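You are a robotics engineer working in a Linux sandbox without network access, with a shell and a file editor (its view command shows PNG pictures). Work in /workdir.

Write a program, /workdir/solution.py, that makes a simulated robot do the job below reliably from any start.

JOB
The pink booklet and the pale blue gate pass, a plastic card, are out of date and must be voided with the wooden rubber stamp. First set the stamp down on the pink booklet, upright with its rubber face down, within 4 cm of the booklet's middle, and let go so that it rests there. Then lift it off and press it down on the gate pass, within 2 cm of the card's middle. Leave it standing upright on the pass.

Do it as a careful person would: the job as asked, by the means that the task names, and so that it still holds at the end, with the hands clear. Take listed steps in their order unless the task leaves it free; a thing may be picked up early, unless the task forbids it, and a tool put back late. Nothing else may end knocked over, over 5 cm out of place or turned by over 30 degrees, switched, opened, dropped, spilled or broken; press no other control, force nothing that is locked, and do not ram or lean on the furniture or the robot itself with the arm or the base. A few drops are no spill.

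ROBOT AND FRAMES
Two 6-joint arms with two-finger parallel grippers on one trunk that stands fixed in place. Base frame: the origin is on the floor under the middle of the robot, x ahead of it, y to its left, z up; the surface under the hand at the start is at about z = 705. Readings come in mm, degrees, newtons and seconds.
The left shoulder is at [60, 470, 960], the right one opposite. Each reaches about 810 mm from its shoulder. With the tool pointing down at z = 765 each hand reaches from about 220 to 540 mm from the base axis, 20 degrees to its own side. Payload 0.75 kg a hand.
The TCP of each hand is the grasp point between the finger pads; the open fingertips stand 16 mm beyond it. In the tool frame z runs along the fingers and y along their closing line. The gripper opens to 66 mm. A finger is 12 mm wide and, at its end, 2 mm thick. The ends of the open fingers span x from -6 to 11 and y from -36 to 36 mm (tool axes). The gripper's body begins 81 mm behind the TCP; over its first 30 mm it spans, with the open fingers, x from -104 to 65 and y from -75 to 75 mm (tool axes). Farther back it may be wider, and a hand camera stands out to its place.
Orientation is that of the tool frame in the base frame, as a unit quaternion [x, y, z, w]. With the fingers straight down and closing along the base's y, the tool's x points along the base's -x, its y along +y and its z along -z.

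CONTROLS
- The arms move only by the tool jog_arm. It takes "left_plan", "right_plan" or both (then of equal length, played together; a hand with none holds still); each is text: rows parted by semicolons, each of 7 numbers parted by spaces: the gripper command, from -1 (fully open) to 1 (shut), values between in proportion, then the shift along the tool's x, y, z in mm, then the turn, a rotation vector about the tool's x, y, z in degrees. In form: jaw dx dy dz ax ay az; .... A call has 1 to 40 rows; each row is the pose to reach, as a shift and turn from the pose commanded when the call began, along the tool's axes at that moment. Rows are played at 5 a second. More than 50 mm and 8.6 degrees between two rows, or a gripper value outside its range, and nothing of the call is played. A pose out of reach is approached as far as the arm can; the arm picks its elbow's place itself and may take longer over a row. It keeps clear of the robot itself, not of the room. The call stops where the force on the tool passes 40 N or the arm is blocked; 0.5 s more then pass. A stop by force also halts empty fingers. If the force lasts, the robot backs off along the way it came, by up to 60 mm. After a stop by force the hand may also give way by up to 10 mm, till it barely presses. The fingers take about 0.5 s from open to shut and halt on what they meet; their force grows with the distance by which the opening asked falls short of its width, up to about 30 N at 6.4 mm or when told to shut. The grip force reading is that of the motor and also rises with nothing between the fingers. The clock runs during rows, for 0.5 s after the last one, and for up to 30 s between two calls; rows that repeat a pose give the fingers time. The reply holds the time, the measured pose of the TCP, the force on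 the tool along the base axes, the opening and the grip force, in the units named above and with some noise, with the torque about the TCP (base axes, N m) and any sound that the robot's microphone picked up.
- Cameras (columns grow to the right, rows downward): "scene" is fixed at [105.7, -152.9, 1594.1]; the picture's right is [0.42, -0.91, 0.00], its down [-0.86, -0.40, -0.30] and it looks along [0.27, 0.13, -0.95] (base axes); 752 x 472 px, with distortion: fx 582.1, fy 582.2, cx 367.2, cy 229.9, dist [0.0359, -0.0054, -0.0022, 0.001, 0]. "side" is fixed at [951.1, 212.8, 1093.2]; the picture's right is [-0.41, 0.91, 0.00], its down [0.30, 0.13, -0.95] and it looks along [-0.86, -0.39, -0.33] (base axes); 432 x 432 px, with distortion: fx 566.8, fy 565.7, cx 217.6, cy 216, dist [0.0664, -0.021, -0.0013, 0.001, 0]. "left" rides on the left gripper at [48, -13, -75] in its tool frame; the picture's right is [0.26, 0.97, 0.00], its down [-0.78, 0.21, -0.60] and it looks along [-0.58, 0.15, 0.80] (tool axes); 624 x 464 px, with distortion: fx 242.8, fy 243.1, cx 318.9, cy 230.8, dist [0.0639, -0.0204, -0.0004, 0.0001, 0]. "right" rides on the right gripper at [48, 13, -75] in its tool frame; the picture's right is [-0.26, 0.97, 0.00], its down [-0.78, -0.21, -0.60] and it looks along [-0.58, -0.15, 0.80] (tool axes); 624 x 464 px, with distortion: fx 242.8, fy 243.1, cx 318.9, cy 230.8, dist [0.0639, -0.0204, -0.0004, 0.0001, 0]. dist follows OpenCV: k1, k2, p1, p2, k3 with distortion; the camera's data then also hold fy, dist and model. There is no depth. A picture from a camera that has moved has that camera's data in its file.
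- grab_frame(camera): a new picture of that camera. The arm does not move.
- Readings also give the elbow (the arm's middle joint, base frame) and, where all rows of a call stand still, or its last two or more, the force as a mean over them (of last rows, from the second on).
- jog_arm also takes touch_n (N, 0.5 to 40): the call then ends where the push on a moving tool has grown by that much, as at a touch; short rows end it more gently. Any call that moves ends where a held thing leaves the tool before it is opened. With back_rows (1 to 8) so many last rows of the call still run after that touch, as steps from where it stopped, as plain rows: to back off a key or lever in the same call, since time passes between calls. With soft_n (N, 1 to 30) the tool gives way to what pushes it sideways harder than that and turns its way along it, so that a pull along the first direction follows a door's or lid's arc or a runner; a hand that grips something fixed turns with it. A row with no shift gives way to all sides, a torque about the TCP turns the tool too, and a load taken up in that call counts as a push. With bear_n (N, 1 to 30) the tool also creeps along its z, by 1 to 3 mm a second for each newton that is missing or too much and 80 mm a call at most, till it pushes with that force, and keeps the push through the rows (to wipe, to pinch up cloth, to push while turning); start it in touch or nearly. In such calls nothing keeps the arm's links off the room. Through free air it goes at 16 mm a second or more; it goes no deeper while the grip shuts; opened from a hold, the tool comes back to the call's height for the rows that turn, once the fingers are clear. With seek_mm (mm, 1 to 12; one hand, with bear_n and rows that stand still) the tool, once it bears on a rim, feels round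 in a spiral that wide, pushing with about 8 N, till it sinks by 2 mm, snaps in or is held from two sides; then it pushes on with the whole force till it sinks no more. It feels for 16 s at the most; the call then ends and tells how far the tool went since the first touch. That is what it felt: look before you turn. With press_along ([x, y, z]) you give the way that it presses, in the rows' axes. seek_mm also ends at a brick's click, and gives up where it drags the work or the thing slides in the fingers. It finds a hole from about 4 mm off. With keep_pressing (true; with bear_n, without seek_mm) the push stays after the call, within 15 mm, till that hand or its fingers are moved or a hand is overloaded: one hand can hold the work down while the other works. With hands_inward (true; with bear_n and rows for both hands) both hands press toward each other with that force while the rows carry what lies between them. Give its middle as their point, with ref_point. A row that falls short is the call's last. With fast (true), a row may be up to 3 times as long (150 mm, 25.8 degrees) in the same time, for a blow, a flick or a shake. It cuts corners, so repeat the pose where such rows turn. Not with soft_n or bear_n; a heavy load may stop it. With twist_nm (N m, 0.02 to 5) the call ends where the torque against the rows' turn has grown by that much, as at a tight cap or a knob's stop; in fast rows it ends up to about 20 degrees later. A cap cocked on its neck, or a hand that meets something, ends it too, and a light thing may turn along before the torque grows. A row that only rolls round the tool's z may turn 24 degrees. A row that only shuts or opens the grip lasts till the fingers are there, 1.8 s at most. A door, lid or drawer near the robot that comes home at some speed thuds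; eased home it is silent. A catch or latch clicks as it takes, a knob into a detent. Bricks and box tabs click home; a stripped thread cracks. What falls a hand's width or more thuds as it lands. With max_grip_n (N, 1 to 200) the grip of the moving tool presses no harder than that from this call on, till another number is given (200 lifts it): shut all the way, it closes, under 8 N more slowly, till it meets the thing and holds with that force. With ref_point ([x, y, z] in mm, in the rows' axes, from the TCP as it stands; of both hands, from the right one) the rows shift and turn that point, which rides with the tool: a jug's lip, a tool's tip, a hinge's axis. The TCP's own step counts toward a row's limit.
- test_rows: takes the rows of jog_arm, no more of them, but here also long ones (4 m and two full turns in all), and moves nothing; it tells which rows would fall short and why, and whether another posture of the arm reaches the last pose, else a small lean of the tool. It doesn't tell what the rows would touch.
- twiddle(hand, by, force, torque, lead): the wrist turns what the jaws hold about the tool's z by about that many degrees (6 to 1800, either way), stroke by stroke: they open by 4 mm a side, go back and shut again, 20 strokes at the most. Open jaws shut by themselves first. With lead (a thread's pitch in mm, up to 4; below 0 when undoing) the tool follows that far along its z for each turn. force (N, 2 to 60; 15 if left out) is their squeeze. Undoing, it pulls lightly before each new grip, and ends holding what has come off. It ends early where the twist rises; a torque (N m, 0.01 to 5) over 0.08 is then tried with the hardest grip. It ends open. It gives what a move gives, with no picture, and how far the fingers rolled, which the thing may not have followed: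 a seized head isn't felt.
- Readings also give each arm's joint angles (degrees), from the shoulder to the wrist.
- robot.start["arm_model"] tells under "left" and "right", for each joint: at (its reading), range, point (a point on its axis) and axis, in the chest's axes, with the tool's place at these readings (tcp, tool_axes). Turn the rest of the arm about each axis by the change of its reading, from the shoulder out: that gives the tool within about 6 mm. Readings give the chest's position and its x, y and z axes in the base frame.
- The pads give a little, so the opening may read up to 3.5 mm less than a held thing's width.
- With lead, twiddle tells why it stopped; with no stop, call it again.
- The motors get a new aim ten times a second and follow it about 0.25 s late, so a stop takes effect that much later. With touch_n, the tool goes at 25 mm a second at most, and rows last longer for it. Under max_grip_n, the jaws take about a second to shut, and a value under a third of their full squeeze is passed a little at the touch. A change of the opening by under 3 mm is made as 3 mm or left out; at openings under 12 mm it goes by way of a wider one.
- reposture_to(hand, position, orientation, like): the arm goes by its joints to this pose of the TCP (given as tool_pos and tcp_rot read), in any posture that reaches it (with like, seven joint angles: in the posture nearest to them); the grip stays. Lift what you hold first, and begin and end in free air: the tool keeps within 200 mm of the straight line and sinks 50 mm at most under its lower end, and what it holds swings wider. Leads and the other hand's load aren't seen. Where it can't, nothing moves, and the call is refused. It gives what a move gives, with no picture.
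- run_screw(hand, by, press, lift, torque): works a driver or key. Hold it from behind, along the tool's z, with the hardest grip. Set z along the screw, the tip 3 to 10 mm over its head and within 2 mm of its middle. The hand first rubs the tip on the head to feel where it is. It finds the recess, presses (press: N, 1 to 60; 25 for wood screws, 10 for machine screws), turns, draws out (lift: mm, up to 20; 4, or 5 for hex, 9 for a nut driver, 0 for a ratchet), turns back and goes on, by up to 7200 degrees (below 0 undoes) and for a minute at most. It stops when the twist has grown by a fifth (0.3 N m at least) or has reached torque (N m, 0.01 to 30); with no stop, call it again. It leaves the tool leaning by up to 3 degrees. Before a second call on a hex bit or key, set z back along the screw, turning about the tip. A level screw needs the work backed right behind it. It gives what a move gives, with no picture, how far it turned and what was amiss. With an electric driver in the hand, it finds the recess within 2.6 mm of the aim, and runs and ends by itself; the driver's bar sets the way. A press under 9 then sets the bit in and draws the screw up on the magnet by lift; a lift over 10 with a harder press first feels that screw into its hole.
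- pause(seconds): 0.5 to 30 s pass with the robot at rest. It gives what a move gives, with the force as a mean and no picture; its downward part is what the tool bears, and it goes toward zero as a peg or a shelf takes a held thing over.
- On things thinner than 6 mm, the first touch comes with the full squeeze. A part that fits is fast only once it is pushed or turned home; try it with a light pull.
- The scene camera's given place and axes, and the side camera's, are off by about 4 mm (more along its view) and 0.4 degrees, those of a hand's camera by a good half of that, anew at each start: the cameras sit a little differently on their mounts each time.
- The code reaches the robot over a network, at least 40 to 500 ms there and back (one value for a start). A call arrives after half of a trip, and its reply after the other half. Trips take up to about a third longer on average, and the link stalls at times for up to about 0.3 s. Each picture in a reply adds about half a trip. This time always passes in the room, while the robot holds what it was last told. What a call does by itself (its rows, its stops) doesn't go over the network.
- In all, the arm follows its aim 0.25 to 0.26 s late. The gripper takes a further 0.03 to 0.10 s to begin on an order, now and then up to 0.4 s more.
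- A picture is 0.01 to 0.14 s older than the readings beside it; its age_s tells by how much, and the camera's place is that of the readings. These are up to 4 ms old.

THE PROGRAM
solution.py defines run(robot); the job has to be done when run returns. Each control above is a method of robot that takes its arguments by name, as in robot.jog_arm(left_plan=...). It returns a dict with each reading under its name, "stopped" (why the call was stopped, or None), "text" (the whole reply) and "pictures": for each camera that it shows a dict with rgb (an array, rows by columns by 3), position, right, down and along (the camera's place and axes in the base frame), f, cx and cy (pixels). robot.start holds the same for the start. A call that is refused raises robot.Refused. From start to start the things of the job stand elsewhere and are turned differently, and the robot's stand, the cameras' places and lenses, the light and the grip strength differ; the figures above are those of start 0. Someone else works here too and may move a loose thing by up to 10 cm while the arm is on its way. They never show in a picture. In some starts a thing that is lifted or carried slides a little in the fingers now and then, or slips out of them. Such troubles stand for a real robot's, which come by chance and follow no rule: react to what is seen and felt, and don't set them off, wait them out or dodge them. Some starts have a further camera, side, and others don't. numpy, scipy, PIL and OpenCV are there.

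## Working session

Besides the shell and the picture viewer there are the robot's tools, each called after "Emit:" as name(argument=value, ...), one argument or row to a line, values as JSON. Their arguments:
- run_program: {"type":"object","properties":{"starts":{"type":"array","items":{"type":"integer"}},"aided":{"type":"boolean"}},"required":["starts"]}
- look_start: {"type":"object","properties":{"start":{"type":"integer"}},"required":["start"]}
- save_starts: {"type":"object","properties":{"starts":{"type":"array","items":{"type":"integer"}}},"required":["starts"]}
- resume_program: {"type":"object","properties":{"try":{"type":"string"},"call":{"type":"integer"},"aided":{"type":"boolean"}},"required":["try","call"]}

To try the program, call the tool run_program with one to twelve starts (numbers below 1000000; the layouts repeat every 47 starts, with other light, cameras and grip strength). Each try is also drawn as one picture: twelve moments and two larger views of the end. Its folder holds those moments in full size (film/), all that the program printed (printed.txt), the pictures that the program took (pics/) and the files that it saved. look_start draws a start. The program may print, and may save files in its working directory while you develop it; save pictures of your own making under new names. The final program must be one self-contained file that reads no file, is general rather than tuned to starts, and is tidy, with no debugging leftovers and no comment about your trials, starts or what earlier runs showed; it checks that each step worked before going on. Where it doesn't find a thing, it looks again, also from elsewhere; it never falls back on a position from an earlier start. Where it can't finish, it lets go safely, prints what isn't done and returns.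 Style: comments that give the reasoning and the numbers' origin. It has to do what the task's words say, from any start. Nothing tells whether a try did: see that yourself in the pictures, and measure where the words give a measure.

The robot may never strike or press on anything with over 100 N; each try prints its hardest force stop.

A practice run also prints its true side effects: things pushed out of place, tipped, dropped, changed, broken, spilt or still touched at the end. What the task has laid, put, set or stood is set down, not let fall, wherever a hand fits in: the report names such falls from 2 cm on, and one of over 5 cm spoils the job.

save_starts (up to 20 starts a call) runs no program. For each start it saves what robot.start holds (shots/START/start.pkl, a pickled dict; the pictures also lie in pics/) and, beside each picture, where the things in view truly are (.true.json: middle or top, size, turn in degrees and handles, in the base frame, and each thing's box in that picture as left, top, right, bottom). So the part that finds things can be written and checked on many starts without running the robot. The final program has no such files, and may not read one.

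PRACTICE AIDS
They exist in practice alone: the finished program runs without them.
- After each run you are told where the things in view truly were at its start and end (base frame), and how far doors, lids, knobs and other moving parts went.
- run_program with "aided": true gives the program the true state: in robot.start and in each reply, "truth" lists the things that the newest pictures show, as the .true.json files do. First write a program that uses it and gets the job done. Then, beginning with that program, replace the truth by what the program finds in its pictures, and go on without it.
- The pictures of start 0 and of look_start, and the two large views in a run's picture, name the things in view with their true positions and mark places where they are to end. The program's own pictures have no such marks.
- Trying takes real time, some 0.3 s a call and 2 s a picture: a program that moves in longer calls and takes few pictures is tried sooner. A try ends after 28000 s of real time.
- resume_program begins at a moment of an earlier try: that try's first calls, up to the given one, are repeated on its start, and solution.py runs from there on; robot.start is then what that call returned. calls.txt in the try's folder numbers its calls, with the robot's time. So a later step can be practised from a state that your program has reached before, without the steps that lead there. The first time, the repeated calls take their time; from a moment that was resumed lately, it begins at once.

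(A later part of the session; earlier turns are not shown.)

```bash
cd /workdir; cat dev/p3_stamp.py dev/p4_arm.py
```

```text
# ---------------------------------------------------------------- the stamp

def lathe(*profile):
    """Points on rings of the given (height, radius)."""
    return np.array([radius * heading(a) + UP * z for z, radius in profile for a in np.arange(0, 360, 11.25)])


def slab(*profile):
    """Points on rounded rectangles of the given (height, inset from the 62 by 32 block, corner radius)."""
    return np.array([((31 - inset - r, 16 - inset - r, z) + r * heading(a)) * (sx, sy, 1)
                     for z, inset, r in profile for sx in (-1, 1) for sy in (-1, 1) for a in (0, 45, 90)])


# The stamp's measured shape as convex parts, from the middle of its rubber face upward.
RUBBER = slab((0, 1, 0.1), (4, 1, 0.1))
WOOD = [slab((4, 3.2, 0.1), (5, 1, 2.2), (7.2, 0, 3.2), (13.8, 0, 3.2), (16, 1, 2.2), (17, 3.2, 0.1)),
        lathe((17, 8.6), (36, 7.2)),
        lathe((36, 7.2), (46, 11.5), (54, 14.8), (60, 16), (66, 15.4), (70, 13.5), (73, 9.8), (78, 0))]
LABEL = np.array([(x, 16.0, z) for x in (-27, 27) for z in (5.5, 15.5)])
KNOB_Z = 61.0    # where the knob is widest
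# How it can come to rest: its axes, the height of its middle, and the turn after which it looks the same.
RESTS = {"upright": (np.eye(3), 39, 180), "label up": (turn([90, 0, 0]), 16, 360),
         "label down": (turn([-90, 0, 0]), 16, 360), "on its end": (turn([0, 107, 0]), 22, 360)}


class Stamp(namedtuple("Stamp", "rot foot score", defaults=[0.0])):
    """A pose of the stamp, and how well a picture bore it out."""

    def at(self, height):
        return self.foot + self.rot[:, 2] * height

    def place(self, points):
        return points @ self.rot.T + self.foot

    def parts(self):
        return [self.place(part) for part in [RUBBER] + WOOD]

    def shifted(self, shift):
        return self._replace(foot=self.foot + shift)

    @property
    def tilt(self):
        return angle_between(self.rot[:, 2], UP)


def resting(rest, yaw, xy, floor):
    axes, height, _ = RESTS[rest]
    rot = turn(UP * yaw) @ axes
    return Stamp(rot, np.r_[xy, floor + height] - rot[:, 2] * 39)


class WoodMap:
    """Wood as seen from above on one level, for finding the stamp by its silhouette."""
    CELL, PAD = 1.5, 160

    def __init__(self, view, z):
        self.eye, self.z, self.low = view.origin, z, REGION[0] - self.PAD
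        self.wood, clear = view.from_above((view.wood, view.clear), self.low, REGION[1] + self.PAD, z, self.CELL)
        # Brown things far longer than the stamp (the table's ledge, the bin bags) count neither for nor against.
        long = cv2.morphologyEx(np.uint8(self.wood > 0.25), cv2.MORPH_OPEN, np.ones((91, 5), np.uint8))
        self.known = clear * (1 - cv2.dilate(long, np.ones((5, 5), np.uint8)))

    def cells(self, points):
        on_level = self.eye + (points - self.eye) * (self.z - self.eye[2]) / (points[:, 2:] - self.eye[2])
        return (on_level[:, :2] - self.low) / self.CELL

    def match(self, stamp, span, free_rim=0.6):
        """Shifts the stamp level by up to span, to where most wood lies within its outline and least round it."""
        # Parts from back to front: 1 for wood, 2 for the rubber and the label where they face the camera.
        sight = (self.eye - stamp.foot) @ stamp.rot
        parts = [(RUBBER, 2)] + [(part, 1) for part in WOOD] + [(RUBBER, 2)] * (stamp.tilt > 45 and bool(sight[2] < 0))
        parts += [(LABEL, 2)] * bool(stamp.rot[2, 1] > 0.7)
        parts = [(self.cells(stamp.place(part)), kind) for part, kind in parts]
        cells = np.vstack([part for part, _ in parts])
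        corner = np.floor(cells.min(axis=0)) - 8
        size = np.int32(np.minimum(cells.max(axis=0) + 9 - corner, 200))
        drawn = np.zeros(size[::-1], np.uint8)
        for part, kind in parts:
            cv2.fillConvexPoly(drawn, cv2.convexHull(np.int32(np.round(part - corner))), kind)
        inside = np.uint8(drawn == 1)
        rim = cv2.dilate(np.uint8(drawn > 0), np.ones((15, 15), np.uint8)) - cv2.dilate(inside, np.ones((3, 3), np.uint8))
        reach = int(span / self.CELL) + 1
        window = np.dstack(np.meshgrid(*(np.arange(-reach, n + reach) + c for n, c in zip(size, corner))))
        wood, known = sample(self.wood, window), sample(self.known, window)
        # Overlap of outline and wood over their union; the last term marks down places mostly out of sight.
        union = 0.8 * correlate(known, inside) + correlate(wood * known, rim) + 0.2 * inside.sum()
        stands_free = ramp(correlate(known * (1 - wood), rim) / rim.sum(), 0.0, free_rim)
        score, at = peak(stands_free * correlate(wood * known, inside) / union)
        return Stamp(stamp.rot, stamp.foot + np.r_[(at - reach) * self.CELL, 0], score)

    def find_at(self, xy, span, floor_at, rests=tuple(RESTS)):
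        tries = [(self.match(resting(rest, yaw, xy, floor_at(xy)), span), rest, yaw)
                 for rest in rests for yaw in range(0, RESTS[rest][2], 30)]
        stamp, rest, yaw = max(tries, key=lambda t: t[0].score + 0.04 * (t[1] == "upright"))
        xy = stamp.at(39)[:2]
        return max((self.match(resting(rest, yaw + more, xy, floor_at(xy)), 6) for more in range(-15, 16, 5)),
                   key=lambda s: s.score)

    def find(self, floor_at, most_y=REGION[1][1]):
        blobs = cv2.GaussianBlur(self.wood * self.known, (0, 0), 7) - 0.8 * cv2.GaussianBlur(self.wood * self.known, (0, 0), 18)
        edge = int(self.PAD / self.CELL)
        blobs, found = blobs[edge:int((most_y - self.low[1]) / self.CELL), edge:-edge].copy(), []
        for _ in range(6):
            _, at = peak(blobs)
            cv2.circle(blobs, at.tolist(), 30, -1, -1)
            found.append(self.find_at(REGION[0] + at * self.CELL, 30, floor_at))
        return max(found, key=lambda s: s.score)


def outline(view, stamp):
    """Points of the model, 3 pixels apart, along the wood's outline in a picture, and their outward normals there."""
    hulls, points, normals = [], [], []
    for part in WOOD:
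        pixels = view.project(stamp.place(part))
        order = cv2.convexHull(np.float32(pixels), returnPoints=False)[:, 0]
        edge = np.roll(pixels[order], -1, axis=0) - pixels[order]
        length = np.linalg.norm(edge, axis=1) + 1e-9
        hulls.append((part[order], pixels[order], edge[:, ::-1] * (1, -1) / length[:, None], length))
    for hull in hulls:
        corners, _, normal, length = hull
        run = np.r_[0, np.cumsum(length)]
        along = np.arange(0, run[-1], 3.0)
        i = np.searchsorted(run, along, side="right") - 1
        on_edge = corners[i] + ((along - run[i]) / length[i])[:, None] * (np.roll(corners, -1, axis=0) - corners)[i]
        pixels, keep = view.project(stamp.place(on_edge)), on_edge[:, 2] > 8    # lower down, wood meets rubber or label
        for other in hulls:
            if other is not hull:
                keep &= (pixels @ other[2].T - (other[1] * other[2]).sum(axis=1)).max(axis=1) > 0.7
        points.append(on_edge[keep])
        normals.append(normal[i][keep])
    return np.vstack(points), np.vstack(normals)


def nearest_edges(view, pixels, normals, reach):
    """Along each normal, how far off the likeliest edge with wood behind it lies, and its strength."""
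    steps = np.arange(-reach - 3, reach + 3.01, 0.5)
    lines = pixels[:, None] + steps[:, None] * normals[:, None]
    wood, yellow, red, light = (sample(m, lines) for m in (view.wood, view.yellow, view.red, view.light))
    yellow, red, light = (m[:, 4:-8] - m[:, 8:-4] for m in (yellow, red, light))
    change = np.sqrt(np.maximum(yellow, 0) ** 2 + 0.5 * red ** 2 + 0.3 * light ** 2)
    behind = (wood[:, :-12] + wood[:, 2:-10]) / 2
    strength = change / (change + 0.25) * (0.15 + behind) * np.exp(-0.5 * (steps[6:-6] / reach) ** 2)
    in_picture = ((pixels > 3) & (pixels < np.array(view.wood.shape[::-1]) - 4)).all(axis=1)
    return steps[6:-6][strength.argmax(axis=1)], strength.max(axis=1) * in_picture


def fit_outline(view, guess, looseness):
    """Full pose of the stamp in a close picture, by drawing the model's outline onto the picture's edges.

    looseness: how far the guess may be off, as a turn about x, y and z.
    """
    stamp, prior = guess, np.diag(1 / np.r_[30, 30, 30, looseness] ** 2)
    for reach in (12, 12, 8, 8, 5, 5, 3, 3, 3):
        points, normals = outline(view, stamp)
        if len(points) < 20:
            return guess._replace(score=0.0)
        points, middle = stamp.place(points), stamp.at(40)
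        pixels = view.project(points)
        offset, strength = nearest_edges(view, pixels, normals, reach)
        by_shift = np.stack([((view.project(points + 0.1 * e) - pixels) * normals).sum(axis=1) / 0.1 for e in np.eye(3)], 1)
        jacobian = np.hstack([by_shift, np.radians(np.cross(points - middle, by_shift))])
        step, pull = np.zeros(6), prior @ np.r_[0, 0, 0, turn_between(stamp.rot, guess.rot)]
        for scale in np.maximum(reach / np.array([1, 2, 4, 5]), 0.8):    # stray edges lose weight step by step
            weight = 2.7 * (strength / reach / (1 + ((jacobian @ step - offset) / scale) ** 2)) ** 2
            step = np.linalg.solve(jacobian.T @ (weight[:, None] * jacobian) + prior, jacobian.T @ (weight * offset) + pull)
        rot = turn(step[3:]) @ stamp.rot
        score = (strength * (np.abs(offset) < 1.6)).sum() / max((strength > 0).sum(), 0.5 * len(points))
        stamp = Stamp(rot, middle + step[:3] - rot[:, 2] * 40, score)
    return stamp


def find_close(view, guess, span, looseness=(5, 5, 20)):
    """The stamp in the hand camera's picture, up to span away from where it is expected."""
    middle = guess.at(40)
    parts = [view.project(guess.place(part)) for part in WOOD]
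    corner = np.floor(np.vstack(parts).min(axis=0)) - 10
    size = np.int32(np.vstack(parts).max(axis=0) + 11 - corner)
    silhouette = np.zeros(size[::-1], np.float32)
    for part in parts:
        cv2.fillConvexPoly(silhouette, cv2.convexHull(np.int32(np.round(part - corner))), 1)
    reach = int(span * view.lens["f"] / norm(middle - view.origin))
    window = np.dstack(np.meshgrid(*(np.arange(-reach, n + reach) + c for n, c in zip(size, corner))))
    _, at = peak(correlate(sample(view.wood * ramp(view.yellow, 0.1, 0.4), window), silhouette - cv2.GaussianBlur(silhouette, (0, 0), 4)))
    by_shift = np.stack([view.project(middle + e) - view.project(middle) for e in np.eye(3)], axis=1)
    starts = guess, guess.shifted(np.linalg.pinv(by_shift) @ (at - reach))
    return max((fit_outline(view, start, looseness) for start in starts), key=lambda s: s.score)


# ---------------------------------------------------------------- the arm

class Setback(Exception):
    """A step did not work out; the job goes on from a fresh look."""


class Arm:
    """Moves one arm. Its joints stick, so the command is made to lead each joint by the friction it must overcome."""

    def __init__(self, robot, hand):
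        self.robot, self.hand, self.jaw = robot, hand, -1.0
        model, chest = robot.start["arm_model"][hand], np.array(robot.start["chest position"])
        self.zero, self.axis, self.pivot = np.array(model["at"]), np.array(model["axis"]), model["point"] + chest
        self.limits = np.transpose(model["range"])
        self.home = model["tcp"] + chest, Rotation.from_matrix(np.transpose(model["tool_axes"])).as_matrix()
        self.shoulder = self.pivot[1]
        self.lead = np.zeros(7)    # commanded less measured joint angles
        self.read(robot.start)

    def read(self, reply):
        self.pos = np.array(reply[f"{self.hand}_tool_pos"])
        self.rot = Rotation.from_quat(reply[f"{self.hand}_tcp_rot"]).as_matrix()
        self.gap = reply[f"{self.hand}_finger_gap"]
        self.joints = self.inverse(self.pos, self.rot, reply[f"{self.hand}_joint angles"])

    def forward(self, joints):
        """The tool's place and axes at these joint angles, and the Jacobian."""
        rot, shift, axes, pivots = np.eye(3), np.zeros(3), [], []
        for axis, pivot, angle in zip(self.axis, self.pivot, joints - self.zero):
            axes.append(rot @ axis)
            pivots.append(rot @ pivot + shift)
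            rot = rot @ turn(axis * angle)
            shift = pivots[-1] - rot @ pivot
        pos = rot @ self.home[0] + shift
        return pos, rot @ self.home[1], np.vstack([np.radians(np.cross(axes, pos - pivots)).T, np.transpose(axes)])

    def inverse(self, pos, rot, joints, rounds=8):
        joints, weight = np.array(joints, float), np.array([1, 1, 1, 3, 3, 3.0])
        for _ in range(rounds):
            at, axes, jacobian = self.forward(joints)
            jacobian, miss = jacobian * weight[:, None], np.r_[pos - at, turn_between(axes, rot)] * weight
            joints += np.clip(np.linalg.solve(jacobian.T @ jacobian + 0.5 * np.eye(7), jacobian.T @ miss), -10, 10)
        return joints

    def reach(self, pos):
        return norm((pos - self.shoulder)[:2])

    def azimuth(self, pos):
        return azimuth_of(pos - self.shoulder)

    def polar(self, azimuth, reach, z):
        return np.r_[(self.shoulder + reach * heading(azimuth))[:2], z]

    def pose(self, pos, swivel, lean):
        """The hand at pos, pointing away from the shoulder but for the swivel. With none, the wrist need not twist."""
        return pos, attitude(self.azimuth(pos) + swivel, lean)

    def friction_band(self, pos):
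        """The measured leads at which each joint starts to turn back and forth; the shoulder's grows with reach."""
        lift = np.interp(self.reach(pos), [420, 690], [1.05, 2.2])
        return np.array([-0.1, -lift, 0, -0.55, 0, -0.3, 0]), np.array([0.1, 0.65, 0, 0.55, 0, 0.3, 0])

    def send(self, rows, **options):
        plan = "; ".join(" ".join(f"{value:.2f}" for value in (self.jaw, *row)) for row in rows)
        reply = self.robot.jog_arm(**{f"{self.hand}_plan": plan}, **options)
        self.read(reply)
        return reply

    def follow(self, postures):
        """Plays a list of joint angles."""
        joints, lead, aims = self.joints, self.lead, [self.joints + self.lead]
        for posture in postures:
            low, high = self.friction_band(self.forward(posture)[0])
            change = posture - joints
            new_lead = np.where(change > 0.08, np.maximum(high, lead), np.where(change < -0.08, np.minimum(low, lead), lead))
            if np.abs(new_lead - lead).max() > 0.8:    # a row of its own takes up the slack
                aims.append(joints + new_lead)
            joints, lead = posture, new_lead
            aims.append(joints + lead)
        poses = [self.forward(aim)[:2] for aim in aims]
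        for first in range(0, len(poses) - 1, 40):
            pos, rot = poses[first]
            reply = self.send([np.r_[(p - pos) @ rot, turn_between(rot, r) @ rot] for p, r in poses[first + 1:first + 41]])
            if reply["stopped"]:    # the command then stays where the arm is
                self.lead = np.zeros(7)
                raise Setback(f"the {self.hand} arm was stopped: {reply['stopped']}")
        low, high = self.friction_band(self.pos)
        self.lead = np.clip(aims[-1] - self.joints, low - 0.3, high + 0.3)
        if norm(self.pos - self.forward(joints)[0]) > 25:
            raise Setback(f"the {self.hand} arm fell short")

    def move(self, *way, step=20.0):
        """Straight lines through the given (place, axes), at most step mm and 5 degrees a row."""
        pos, rot, postures = self.pos, self.rot, [self.joints]
        for to_pos, to_rot in way:
            spin = turn_between(rot, to_rot)
            count = int(max(norm(to_pos - pos) / step, norm(spin) / 5)) + 1
            for share in np.arange(1, count + 1) / count:
                postures.append(self.inverse(pos + share * (to_pos - pos), turn(share * spin) @ rot, postures[-1]))
            pos, rot = to_pos, to_rot
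        self.follow(postures[1:])

    def settle(self, pos, rot, step=10.0, within=4.0):
        """Moves there, and makes up for what friction left over."""
        for _ in range(3):
            self.move((pos, rot), step=step)
            if norm(self.pos - pos) < within:
                return

    def posture(self, pos, rot, wrist, roll=0.0):
        """Joint angles for a pose, with the wrist bent and rolled about as given."""
        return self.inverse(pos, rot, [self.azimuth(pos), 30, 0, 120, 0, wrist, roll], rounds=40)

    def swing(self, posture):
        """Goes by the joints, which passes safely through the straight wrist, where the joints' axes line up."""
        change = posture - self.joints
        poses = [self.forward(self.joints + share * change)[:2] for share in np.linspace(0, 1, 21)]
        strides = [max(norm(b[0] - a[0]) / 28, norm(turn_between(a[1], b[1])) / 6) for a, b in zip(poses, poses[1:])]
        count = int(max(20 * max(strides), np.abs(change).max() / 8)) + 1
        self.follow([self.joints + change * (i + 1) / count for i in range(count)])

    def grip(self, opening):
        aim, self.jaw = self.joints + self.lead, 1 - opening / 33
        self.send([np.zeros(6)] * 3)
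        self.lead = aim - self.joints

    def bear_down(self, force, seconds):
        """Sinks straight down till the tool pushes with that force, then lets up so that the hand won't drop as it opens."""
        up = UP @ self.rot
        reply = self.send([np.zeros(6)] * int(5 * seconds), bear_n=force, press_along=(-up).tolist())
        self.lead = np.zeros(7)
        if reply["stopped"]:
            raise Setback(f"the press was stopped: {reply['stopped']}")
        self.send([np.r_[up * (force + 8), 0, 0, 0]] * 2)    # the arm gives about 1 mm a newton, and sticks over 8 mm
```

```bash
cd /workdir; cat dev/p5_job.py; cat dev/dbg.py; cat dev/sm.sh dev/tr.sh
```

```text
# ---------------------------------------------------------------- the job

OPENING = 54.0       # 11 mm clear on each side of the knob
STAND_OFF = 70.0     # the hand looks at the stamp from this far behind it
CARRY = 22.0         # the rubber's height over what it passes: clear of it, yet no great fall
PRINT_SURE, STAMP_SURE, FIT_SURE = 0.55, 0.68, 0.3    # matches with the wrong thing score less


class GiveUp(Exception):
    """The job cannot go on."""


class Job:
    """Places in the room are those that the scene camera gives; plus self.offset they are those that the arm reads."""

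    def __init__(self, robot):
        self.robot, self.arm = robot, Arm(robot, "right")
        self.papers, self.beam_y = {}, None
        self.stamp = None        # where it was last seen, in the room
        self.held = None         # its pose in the tool's frame while it is held
        self.plumb = None        # its axis in the tool's frame when it stood there
        self.lean = 60.0
        self.offset = np.zeros(3)

    def look(self, camera):
        return View(self.robot.grab_frame(camera=camera)["pictures"][camera])

    # ---- the lie of the land

    def clearance(self, point):
        """Level distance to the booklet and the beam, which stand higher than a stamp's block."""
        return min(BOOKLET.distance(self.papers[BOOKLET], point), max(abs(point[1] - self.beam_y) - BEAM_HALF_WIDTH, 0))

    def floor_at(self, xy):
        return TABLE_Z if self.clearance(np.r_[xy, 0]) > 0 else BEAM_Z + 2

    def goal(self, paper):
        middle = self.papers[paper].pos
        if paper is BOOKLET:
            # It overhangs the beam and would tip under a load there: aim over the beam, a little toward the robot.
            return middle + (-12, np.clip(self.beam_y - middle[1], -17, 17), 0)
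        return middle

    def swivel(self, point, stand_off=STAND_OFF):
        """How far the hand must turn out of the arm's plane to keep off the robot's slab, there and so far behind."""
        for swivel in range(0, 60, 2):
            x, y, _ = heading(self.arm.azimuth(point) + swivel)
            # The slab begins at x = 177; the hand reaches 87 mm back and 75 mm to the side; 15 mm to spare.
            if point[0] - stand_off * x > 177 + 87 * x + 75 * y + 15 or x < -0.17:
                break
        return swivel

    def backward(self, point):
        return -heading(self.arm.azimuth(point) + self.swivel(point))

    # ---- looking

    def park_left(self):
        left = Arm(self.robot, "left")
        azimuth = left.azimuth(left.pos)
        # Up, in and then aside: the books in the magazine file stand up to z = 1060.
        left.move((left.polar(azimuth, left.reach(left.pos), 1140), attitude(azimuth, 30)),
                  (left.polar(azimuth, 380, 1150), attitude(azimuth, 20)),
                  (left.polar(-5, 300, 1150), attitude(-5, 10)), step=30)

    def park(self):
        """Takes the empty hand out of the scene camera's way."""
        arm = self.arm
        if arm.pos[2] < 880:
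            arm.move((np.r_[arm.pos[:2], 900], arm.rot))
        arm.swing(arm.posture(arm.polar(5, 380, 920), attitude(5, 55), -40))

    def lookouts(self):
        """Views of the table by the hand's camera, from its left, middle and right."""
        for azimuth, reach in ((56, 460), (42, 380), (22, 340)):
            self.arm.swing(self.arm.posture(self.arm.polar(azimuth, reach, 930), attitude(azimuth, 15), 40))
            yield self.look("right")

    def find_paper(self, paper, z, scene):
        sighting = paper.find(scene, z)
        if sighting.score >= PRINT_SURE:
            return sighting
        # Glare can wash the print out. The hand sees it from another angle but places it only roughly,
        # so that look tells where to match it in the scene's picture.
        for view in self.lookouts():
            rough = paper.find(view, z)
            if rough.score >= PRINT_SURE:
                sighting = paper.find_near(scene, rough, 45)
                return sighting if sighting.score > 0.25 else rough
        raise GiveUp(f"the {paper.name} is nowhere to be seen")

    def find_stamp(self, scene):
        most_y = self.beam_y + 60    # beyond the beam lie brown bin bags

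        def search(view):
            return WoodMap(view, TABLE_Z + 30).find(self.floor_at, most_y)

        stamp = search(scene)
        if stamp.score >= STAMP_SURE:
            return stamp
        for view in self.lookouts():
            stamp = search(view)
            if stamp.score >= STAMP_SURE:
                return stamp
        raise GiveUp("the stamp is nowhere to be seen")

    def survey(self):
        """Looks the table over with the arm out of the way, for whatever's place is not known."""
        self.park()
        scene = self.look("scene")
        for paper, z in (BOOKLET, BEAM_Z + 2), (PASS, TABLE_Z + 1):
            if paper not in self.papers:
                self.papers[paper] = self.find_paper(paper, z, scene)
        if self.beam_y is None:
            self.beam_y = find_beam(scene, self.papers[BOOKLET])[0]
        if self.held is None:
            self.stamp = self.find_stamp(scene)

    def track(self, paper, scene):
        """Keeps up with a paper that somebody has moved, and tells whether it was. The arm may hide part of it."""
        last = self.papers[paper]
        there = paper.find_near(scene, last, 3)
        best = paper.find(scene, last.pos[2], (last.pos[:2] - 125, last.pos[:2] + 125))
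        if best.score >= PRINT_SURE and best.in_sight > 0.4 and (best.score > there.score + 0.1 or best.score > last.score):
            self.papers[paper] = best
            return norm(best.pos - last.pos) > 6
        if there.in_sight > 0.5 and there.score < 0.4 * last.score:
            del self.papers[paper]
            raise Setback(f"the {paper.name} is no longer where it was")
        return False

    def see_stamp(self, scene, guess, span):
        """The stamp in the scene's picture, if it is near the guess and stands as guessed."""
        wood = WoodMap(scene, guess.at(30)[2])
        stamp = max((wood.match(guess._replace(rot=turn(UP * yaw) @ guess.rot), span, 0.2) for yaw in range(-12, 13, 4)),
                    key=lambda s: s.score)
        return stamp if stamp.score >= 0.6 else None

    def in_hand(self, stamp):
        return Stamp(self.arm.rot.T @ stamp.rot, (stamp.foot - self.arm.pos) @ self.arm.rot)

    def from_hand(self, held):
        return Stamp(self.arm.rot @ held.rot, self.arm.rot @ held.foot + self.arm.pos)

    def check_hold(self):
        """Measures anew how the stamp sits in the fingers."""
        if self.arm.gap < 10:
            self.held = None
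            raise Setback("the stamp is not in the fingers")
        seen = find_close(self.look("right"), self.from_hand(self.held), 15, (10, 10, 10))
        if seen.score >= FIT_SURE:
            self.held = self.in_hand(seen)

    # ---- handling

    def pick_up(self):
        arm, stamp = self.arm, self.stamp
        if stamp.tilt > 20:
            raise GiveUp("the stamp has fallen over")
        # The wrist, 200 mm behind the fingers, works well up to 545 mm from the shoulder's axis.
        needed = np.degrees(np.arcsin(np.clip((arm.reach(self.goal(BOOKLET)) - 545) / 200, 0, 1)))
        self.lean = float(np.clip(needed, 60, 66))
        swivel, back = self.swivel(stamp.foot), self.backward(stamp.foot)
        arm.jaw = 1 - OPENING / 33
        lookout = stamp.at(KNOB_Z) + self.offset + STAND_OFF * back + 35 * UP
        if norm(arm.pos - lookout) > 40:
            arm.swing(arm.posture(*arm.pose(lookout + 70 * UP, swivel, self.lean), -40))
            arm.move(arm.pose(lookout, swivel, self.lean))
            self.stamp = self.see_stamp(self.look("scene"), stamp, 30) or stamp
        seen = self.stamp.shifted(self.offset)
        for span, behind, above in ((50, 42, 6), (15, 0, 0), (10, 0, 0)):
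            seen = find_close(self.look("right"), seen, span)
            if seen.score < FIT_SURE or seen.tilt > 15:
                raise Setback("the stamp is not where it was seen")
            target = seen.at(KNOB_Z) + behind * back + above * UP
            if norm(target - arm.pos) > 4.5:
                arm.settle(*arm.pose(target, swivel, self.lean), within=4 + behind / 15)
        self.offset = seen.foot - self.stamp.foot
        self.plumb = arm.rot.T @ seen.rot[:, 2]
        arm.grip(0)
        self.held = self.in_hand(seen)
        self.check_hold()

    def pose_for(self, foot):
        """The pose of the tool that has the rubber's middle at this place in the room, and the stamp upright."""
        pivot = tipping(self.held.rot[:, 2], self.plumb)[1]    # it can swing about the closing line
        lean = np.clip(self.lean + pivot, 50, 70) if abs(pivot) > 5 else self.lean
        _, rot = self.arm.pose(foot + self.offset, self.swivel(foot), lean)
        return self.arm.pose(foot + self.offset - rot @ self.held.foot, self.swivel(foot), lean)

    def foot(self):
        return self.from_hand(self.held).foot - self.offset

    def bring(self, foot, step=15.0):
        """Carries the stamp there in a straight line, and checks that it is still held."""
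        start = self.foot()
        count = int(norm(foot - start) / 35) + 1
        self.arm.move(*(self.pose_for(start + (foot - start) * (i + 1) / count) for i in range(count)), step=step)
        self.check_hold()

    def gate(self, low, high):
        """The place on the table, on the way from low to high, where the stamp can rise or sink clear of the booklet."""
        point, back = low.copy(), self.backward(low)
        while self.clearance(point) < 55:
            point += 4 * back
        way = (high - point) * (1, 1, 0)
        while self.clearance(point + 4 * way / norm(way)) >= 55:
            point += 4 * way / norm(way)
        return point

    def travel(self, to):
        """Carries the stamp to just over a place, keeping it low and changing level only beside the booklet."""
        here = self.foot()
        here[2] = self.floor_at(here[:2]) if here[2] > BEAM_Z - 15 else TABLE_Z
        if self.foot()[2] < here[2] + CARRY / 2:
            self.bring(here + CARRY * UP, 8)
        if abs(to[2] - here[2]) > 20:
            gate = self.gate(*sorted((here, to), key=lambda point: point[2]))
            for z in here[2], to[2]:
                self.bring(np.r_[gate[:2], z + CARRY])
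        if norm(self.foot() - to - CARRY * UP) > 5:
            self.bring(to + CARRY * UP)

    def sight_held(self, paper):
        """Sees the held stamp and the paper in one picture. Tells whether the paper was moved."""
        scene, read = self.look("scene"), self.from_hand(self.held)
        seen = self.see_stamp(scene, read.shifted(-self.offset), 35)
        if seen:    # the fingers hide part of it, so the last measure keeps some weight
            self.offset += 0.75 * (read.foot - seen.foot - self.offset)
        return self.track(paper, scene.hiding(read.shifted(-self.offset).parts()))

    def carry(self, paper):
        """Takes the stamp to just over the paper, stopping short of it first, where the hand does not hide it."""
        for _ in range(4):
            goal = self.goal(paper)
            if norm((self.foot() - goal)[:2]) > 40:
                self.travel(goal + np.clip(self.arm.reach(goal) - 260, 40, 90) * self.backward(goal))
                if self.sight_held(paper):
                    continue
            self.travel(goal)
            if not self.sight_held(paper) and norm((self.foot() - goal)[:2]) < 10:
                return
        raise Setback(f"the stamp could not be brought over the {paper.name}")

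    def set_down(self, paper, force):
        arm, goal = self.arm, self.goal(paper)
        swivel, back = self.swivel(goal), self.backward(goal)
        aim = goal + 0.4 * force * back    # the wrist bends under the push, which slides the stamp outward
        self.bring(aim + 10 * UP, 6)
        arm.move(self.pose_for(aim), step=3)
        arm.bear_down(force, 3)
        self.check_hold()
        seen, lean = self.from_hand(self.held), angle_between(arm.rot[:, 2], -UP)
        self.offset[2] = seen.foot[2] - goal[2]
        arm.grip(OPENING)
        self.held = None
        arm.move(*(arm.pose(arm.pos + behind * back + above * UP, swivel, lean) for behind, above in ((35, 8), (STAND_OFF, 35))), step=10)
        self.robot.pause(seconds=2)
        seen = find_close(self.look("right"), seen, 20)
        if seen.score < FIT_SURE or seen.tilt > 15:
            raise Setback(f"the stamp does not stand on the {paper.name}")
        self.stamp = seen.shifted(-self.offset)

    def miss(self, paper):
        """How far from the paper's middle the stamp stands."""
        scene = self.look("scene")
        upright = resting("upright", azimuth_of(self.stamp.rot[:, 0]), self.stamp.foot[:2], self.papers[paper].pos[2])
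        self.stamp = self.see_stamp(scene, upright, 35) or upright
        self.track(paper, scene.hiding(self.stamp.parts()))
        return norm(self.stamp.foot - self.papers[paper].pos)

    def stamp_on(self, paper, force, within):
        for _ in range(6):
            try:
                if len(self.papers) < 2 or (self.held is None and self.stamp is None):
                    self.survey()
                if self.held is None:
                    self.pick_up()
                self.carry(paper)
                self.set_down(paper, force)
                if self.miss(paper) <= within:
                    return
            except Setback as setback:
                print(f"Trying again: {setback}.")
                if self.held is None:
                    self.stamp = None
                    self.arm.grip(OPENING)
        raise GiveUp(f"the stamp could not be set on the {paper.name}")


def run(robot):
    job = Job(robot)
    try:
        job.park_left()
        job.stamp_on(BOOKLET, 3, 33)
        job.stamp_on(PASS, 12, 13)
        job.arm.move((job.arm.pos + 50 * UP, job.arm.rot))
        print("Done.")
    except GiveUp as why:
        print(f"Not done: {why}.")


# ======== debug wrapper (development only)
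import pickle,traceback
_run=run;LOG=[];TXT=[];T={};ST={'t':0}
def say(*a): TXT.append(' '.join(str(np.round(x).astype(int)).replace('  ',' ') if isinstance(x,np.ndarray) else ('%.2f'%x if isinstance(x,float) else str(x)) for x in a))
NAMES={'rubber stamp':'S','pink booklet':'B','expired gate pass':'C'}
class Spy:
    def __init__(s,r): s.r=r;s.start=r.start;s.Refused=r.Refused;s.last=r.start;s.upd(r.start)
    def upd(s,o):
        for t in o.get('truth',[]):
            n=NAMES.get(t['name'])
            if n:
                if n in T and n!='S' and norm(np.subtract(T[n]['centre'],t['centre']))>6: say('  !!MOVED',n,T[n]['centre'],t['centre'],T[n]['yaw'],t['yaw'],t['tilt'])
                T[n]=t
    def __getattr__(s,n):
        def f(**k):
            o=getattr(s.r,n)(**k);s.upd(o)
            if n=='grab_frame':
                c=k['camera'];p=dict(o['pictures'][c]);p['rgb']=cv2.imencode('.png',p['rgb'])[1]
                LOG.append((f"{len(LOG)}",c,{'pictures':{c:p},'T':dict(T),'reading':{a:b for a,b in s.last.items() if a not in('truth','pictures')}}))
            elif n!='test_rows':
                s.last=o;h='left' if 'left_plan' in k else 'right'
                extra=[l for l in o['text'].split('\n') if not l.startswith(('left_','right_','chest','clock','stopped','truth')) and 'joints allow' not in l and l.strip()]
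                say(' ',n[:3]+('B' if 'bear_n' in k else ''),'t%.0f'%o['clock'],np.array(o[h+'_tool_pos']),'F',np.array(o[h+'_ft_force']),'g',o[h+'_finger_gap'],'%.0f'%o[h+'_grasp_force'],'j',np.array(o[h+'_joint angles'][4:]),o['stopped'] or '',*(['!!']+extra if extra or o['stopped'] else []))
            return o
        return f
def tfoot():
    if 'S' not in T: return np.zeros(3)
    t=T['S'];return np.array(t['centre'])+(np.array(t['centre'])-t['handles'][0])*39/22
def tknob(): return np.array(T['S']['handles'][0]) if 'S' in T else np.zeros(3)
def wrap(obj,name,post,pre=None):
    f=getattr(obj,name) if obj else globals()[name]
    def g(*a,**k):
        if pre: pre(*a,**k)
        r=f(*a,**k)
        if post: post(r,*a,**k)
        return r
    setattr(obj,name,g) if obj else globals().__setitem__(name,g)
def terr(p,n): return p-T[n]['centre'] if n in T else ''
wrap(None,'find_close',lambda r,v,g,*a:say('   close#%d'%(len(LOG)-1),r.score,'tilt %.0f'%r.tilt,'d',r.at(61)-g.at(61),'err',r.at(61)-tknob(),'inhand',(r.at(61)-JOB.arm.pos)@JOB.arm.rot,'T',T.get('S',{}).get('centre'),T.get('S',{}).get('tilt')))
wrap(Job,'see_stamp',lambda r,s,v,g,span:say('   see#%d'%(len(LOG)-1),*((r.score,'d',r.foot-g.foot,'err',terr(r.at(39),'S')) if r else ('NONE',))))
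wrap(Print,'find',lambda r,s,v,z,*a:say('   find#%d'%(len(LOG)-1),s.name[0],r.score,'v%.1f'%r.in_sight,'err',terr(r.pos,'B' if s is BOOKLET else 'C')))
wrap(WoodMap,'find',lambda r,*a:say('   findS#%d'%(len(LOG)-1),r.score,'tilt %.0f'%r.tilt,r.at(39),'err',terr(r.at(39),'S')))
wrap(Job,'track',lambda r,s,p,v:r and say('   !!TRACKED',p.name))
wrap(Job,'miss',lambda r,s,p:say('MISS',p.name,r,'true',terr(tfoot(),'B' if p is BOOKLET else 'C'),'tilt',T.get('S',{}).get('tilt')))
for _n in('survey','pick_up','carry','set_down','stand_up'):
    if hasattr(Job,_n): wrap(Job,_n,None,lambda s,*a,_n=_n:say(_n.upper(),'offset',s.offset))
wrap(Job,'check_hold',lambda r,s:(s.held.foot is not None) and (angle_between(s.held.rot[:,2],s.plumb)>6 or norm(s.held.at(61))>8) and say('   !!HOLD',s.held.at(61),'piv',tipping(s.held.rot[:,2],s.plumb),'gap',s.arm.gap))
wrap(Job,'__init__',lambda r,s,*a:globals().__setitem__('JOB',s))
_print=print
def print(*a): say('!!PRINT',*a);_print(*a)
def run(robot):
    try: _run(Spy(robot))
    except Exception: say(traceback.format_exc());raise
    finally:
        pickle.dump(LOG,open('log.pkl','wb'));open('trace.txt','w').write('\n'.join(TXT)+'\n')
#!/bin/bash
for d in /workdir/runs/$1*; do echo "== $(basename $d) $(grep -c . $d/trace.txt)"; grep -E '!!|MISS|CARRY|Error|NONE' $d/trace.txt | grep -v 'PRINT Done' | sed "s/\.0\b//g; s/  */ /g; s/\[ /[/g; s/, /,/g; s/!!//" | cut -c1-150 | head -${2:-14} | tr '\n' ';'; echo; done
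#!/bin/bash
sed "s/\.0\b//g; s/  */ /g; s/\[ /[/g; s/, /,/g" /workdir/runs/$1/trace.txt | grep -v "find#.*booklet.*zzz" | cut -c1-${2:-170}
```

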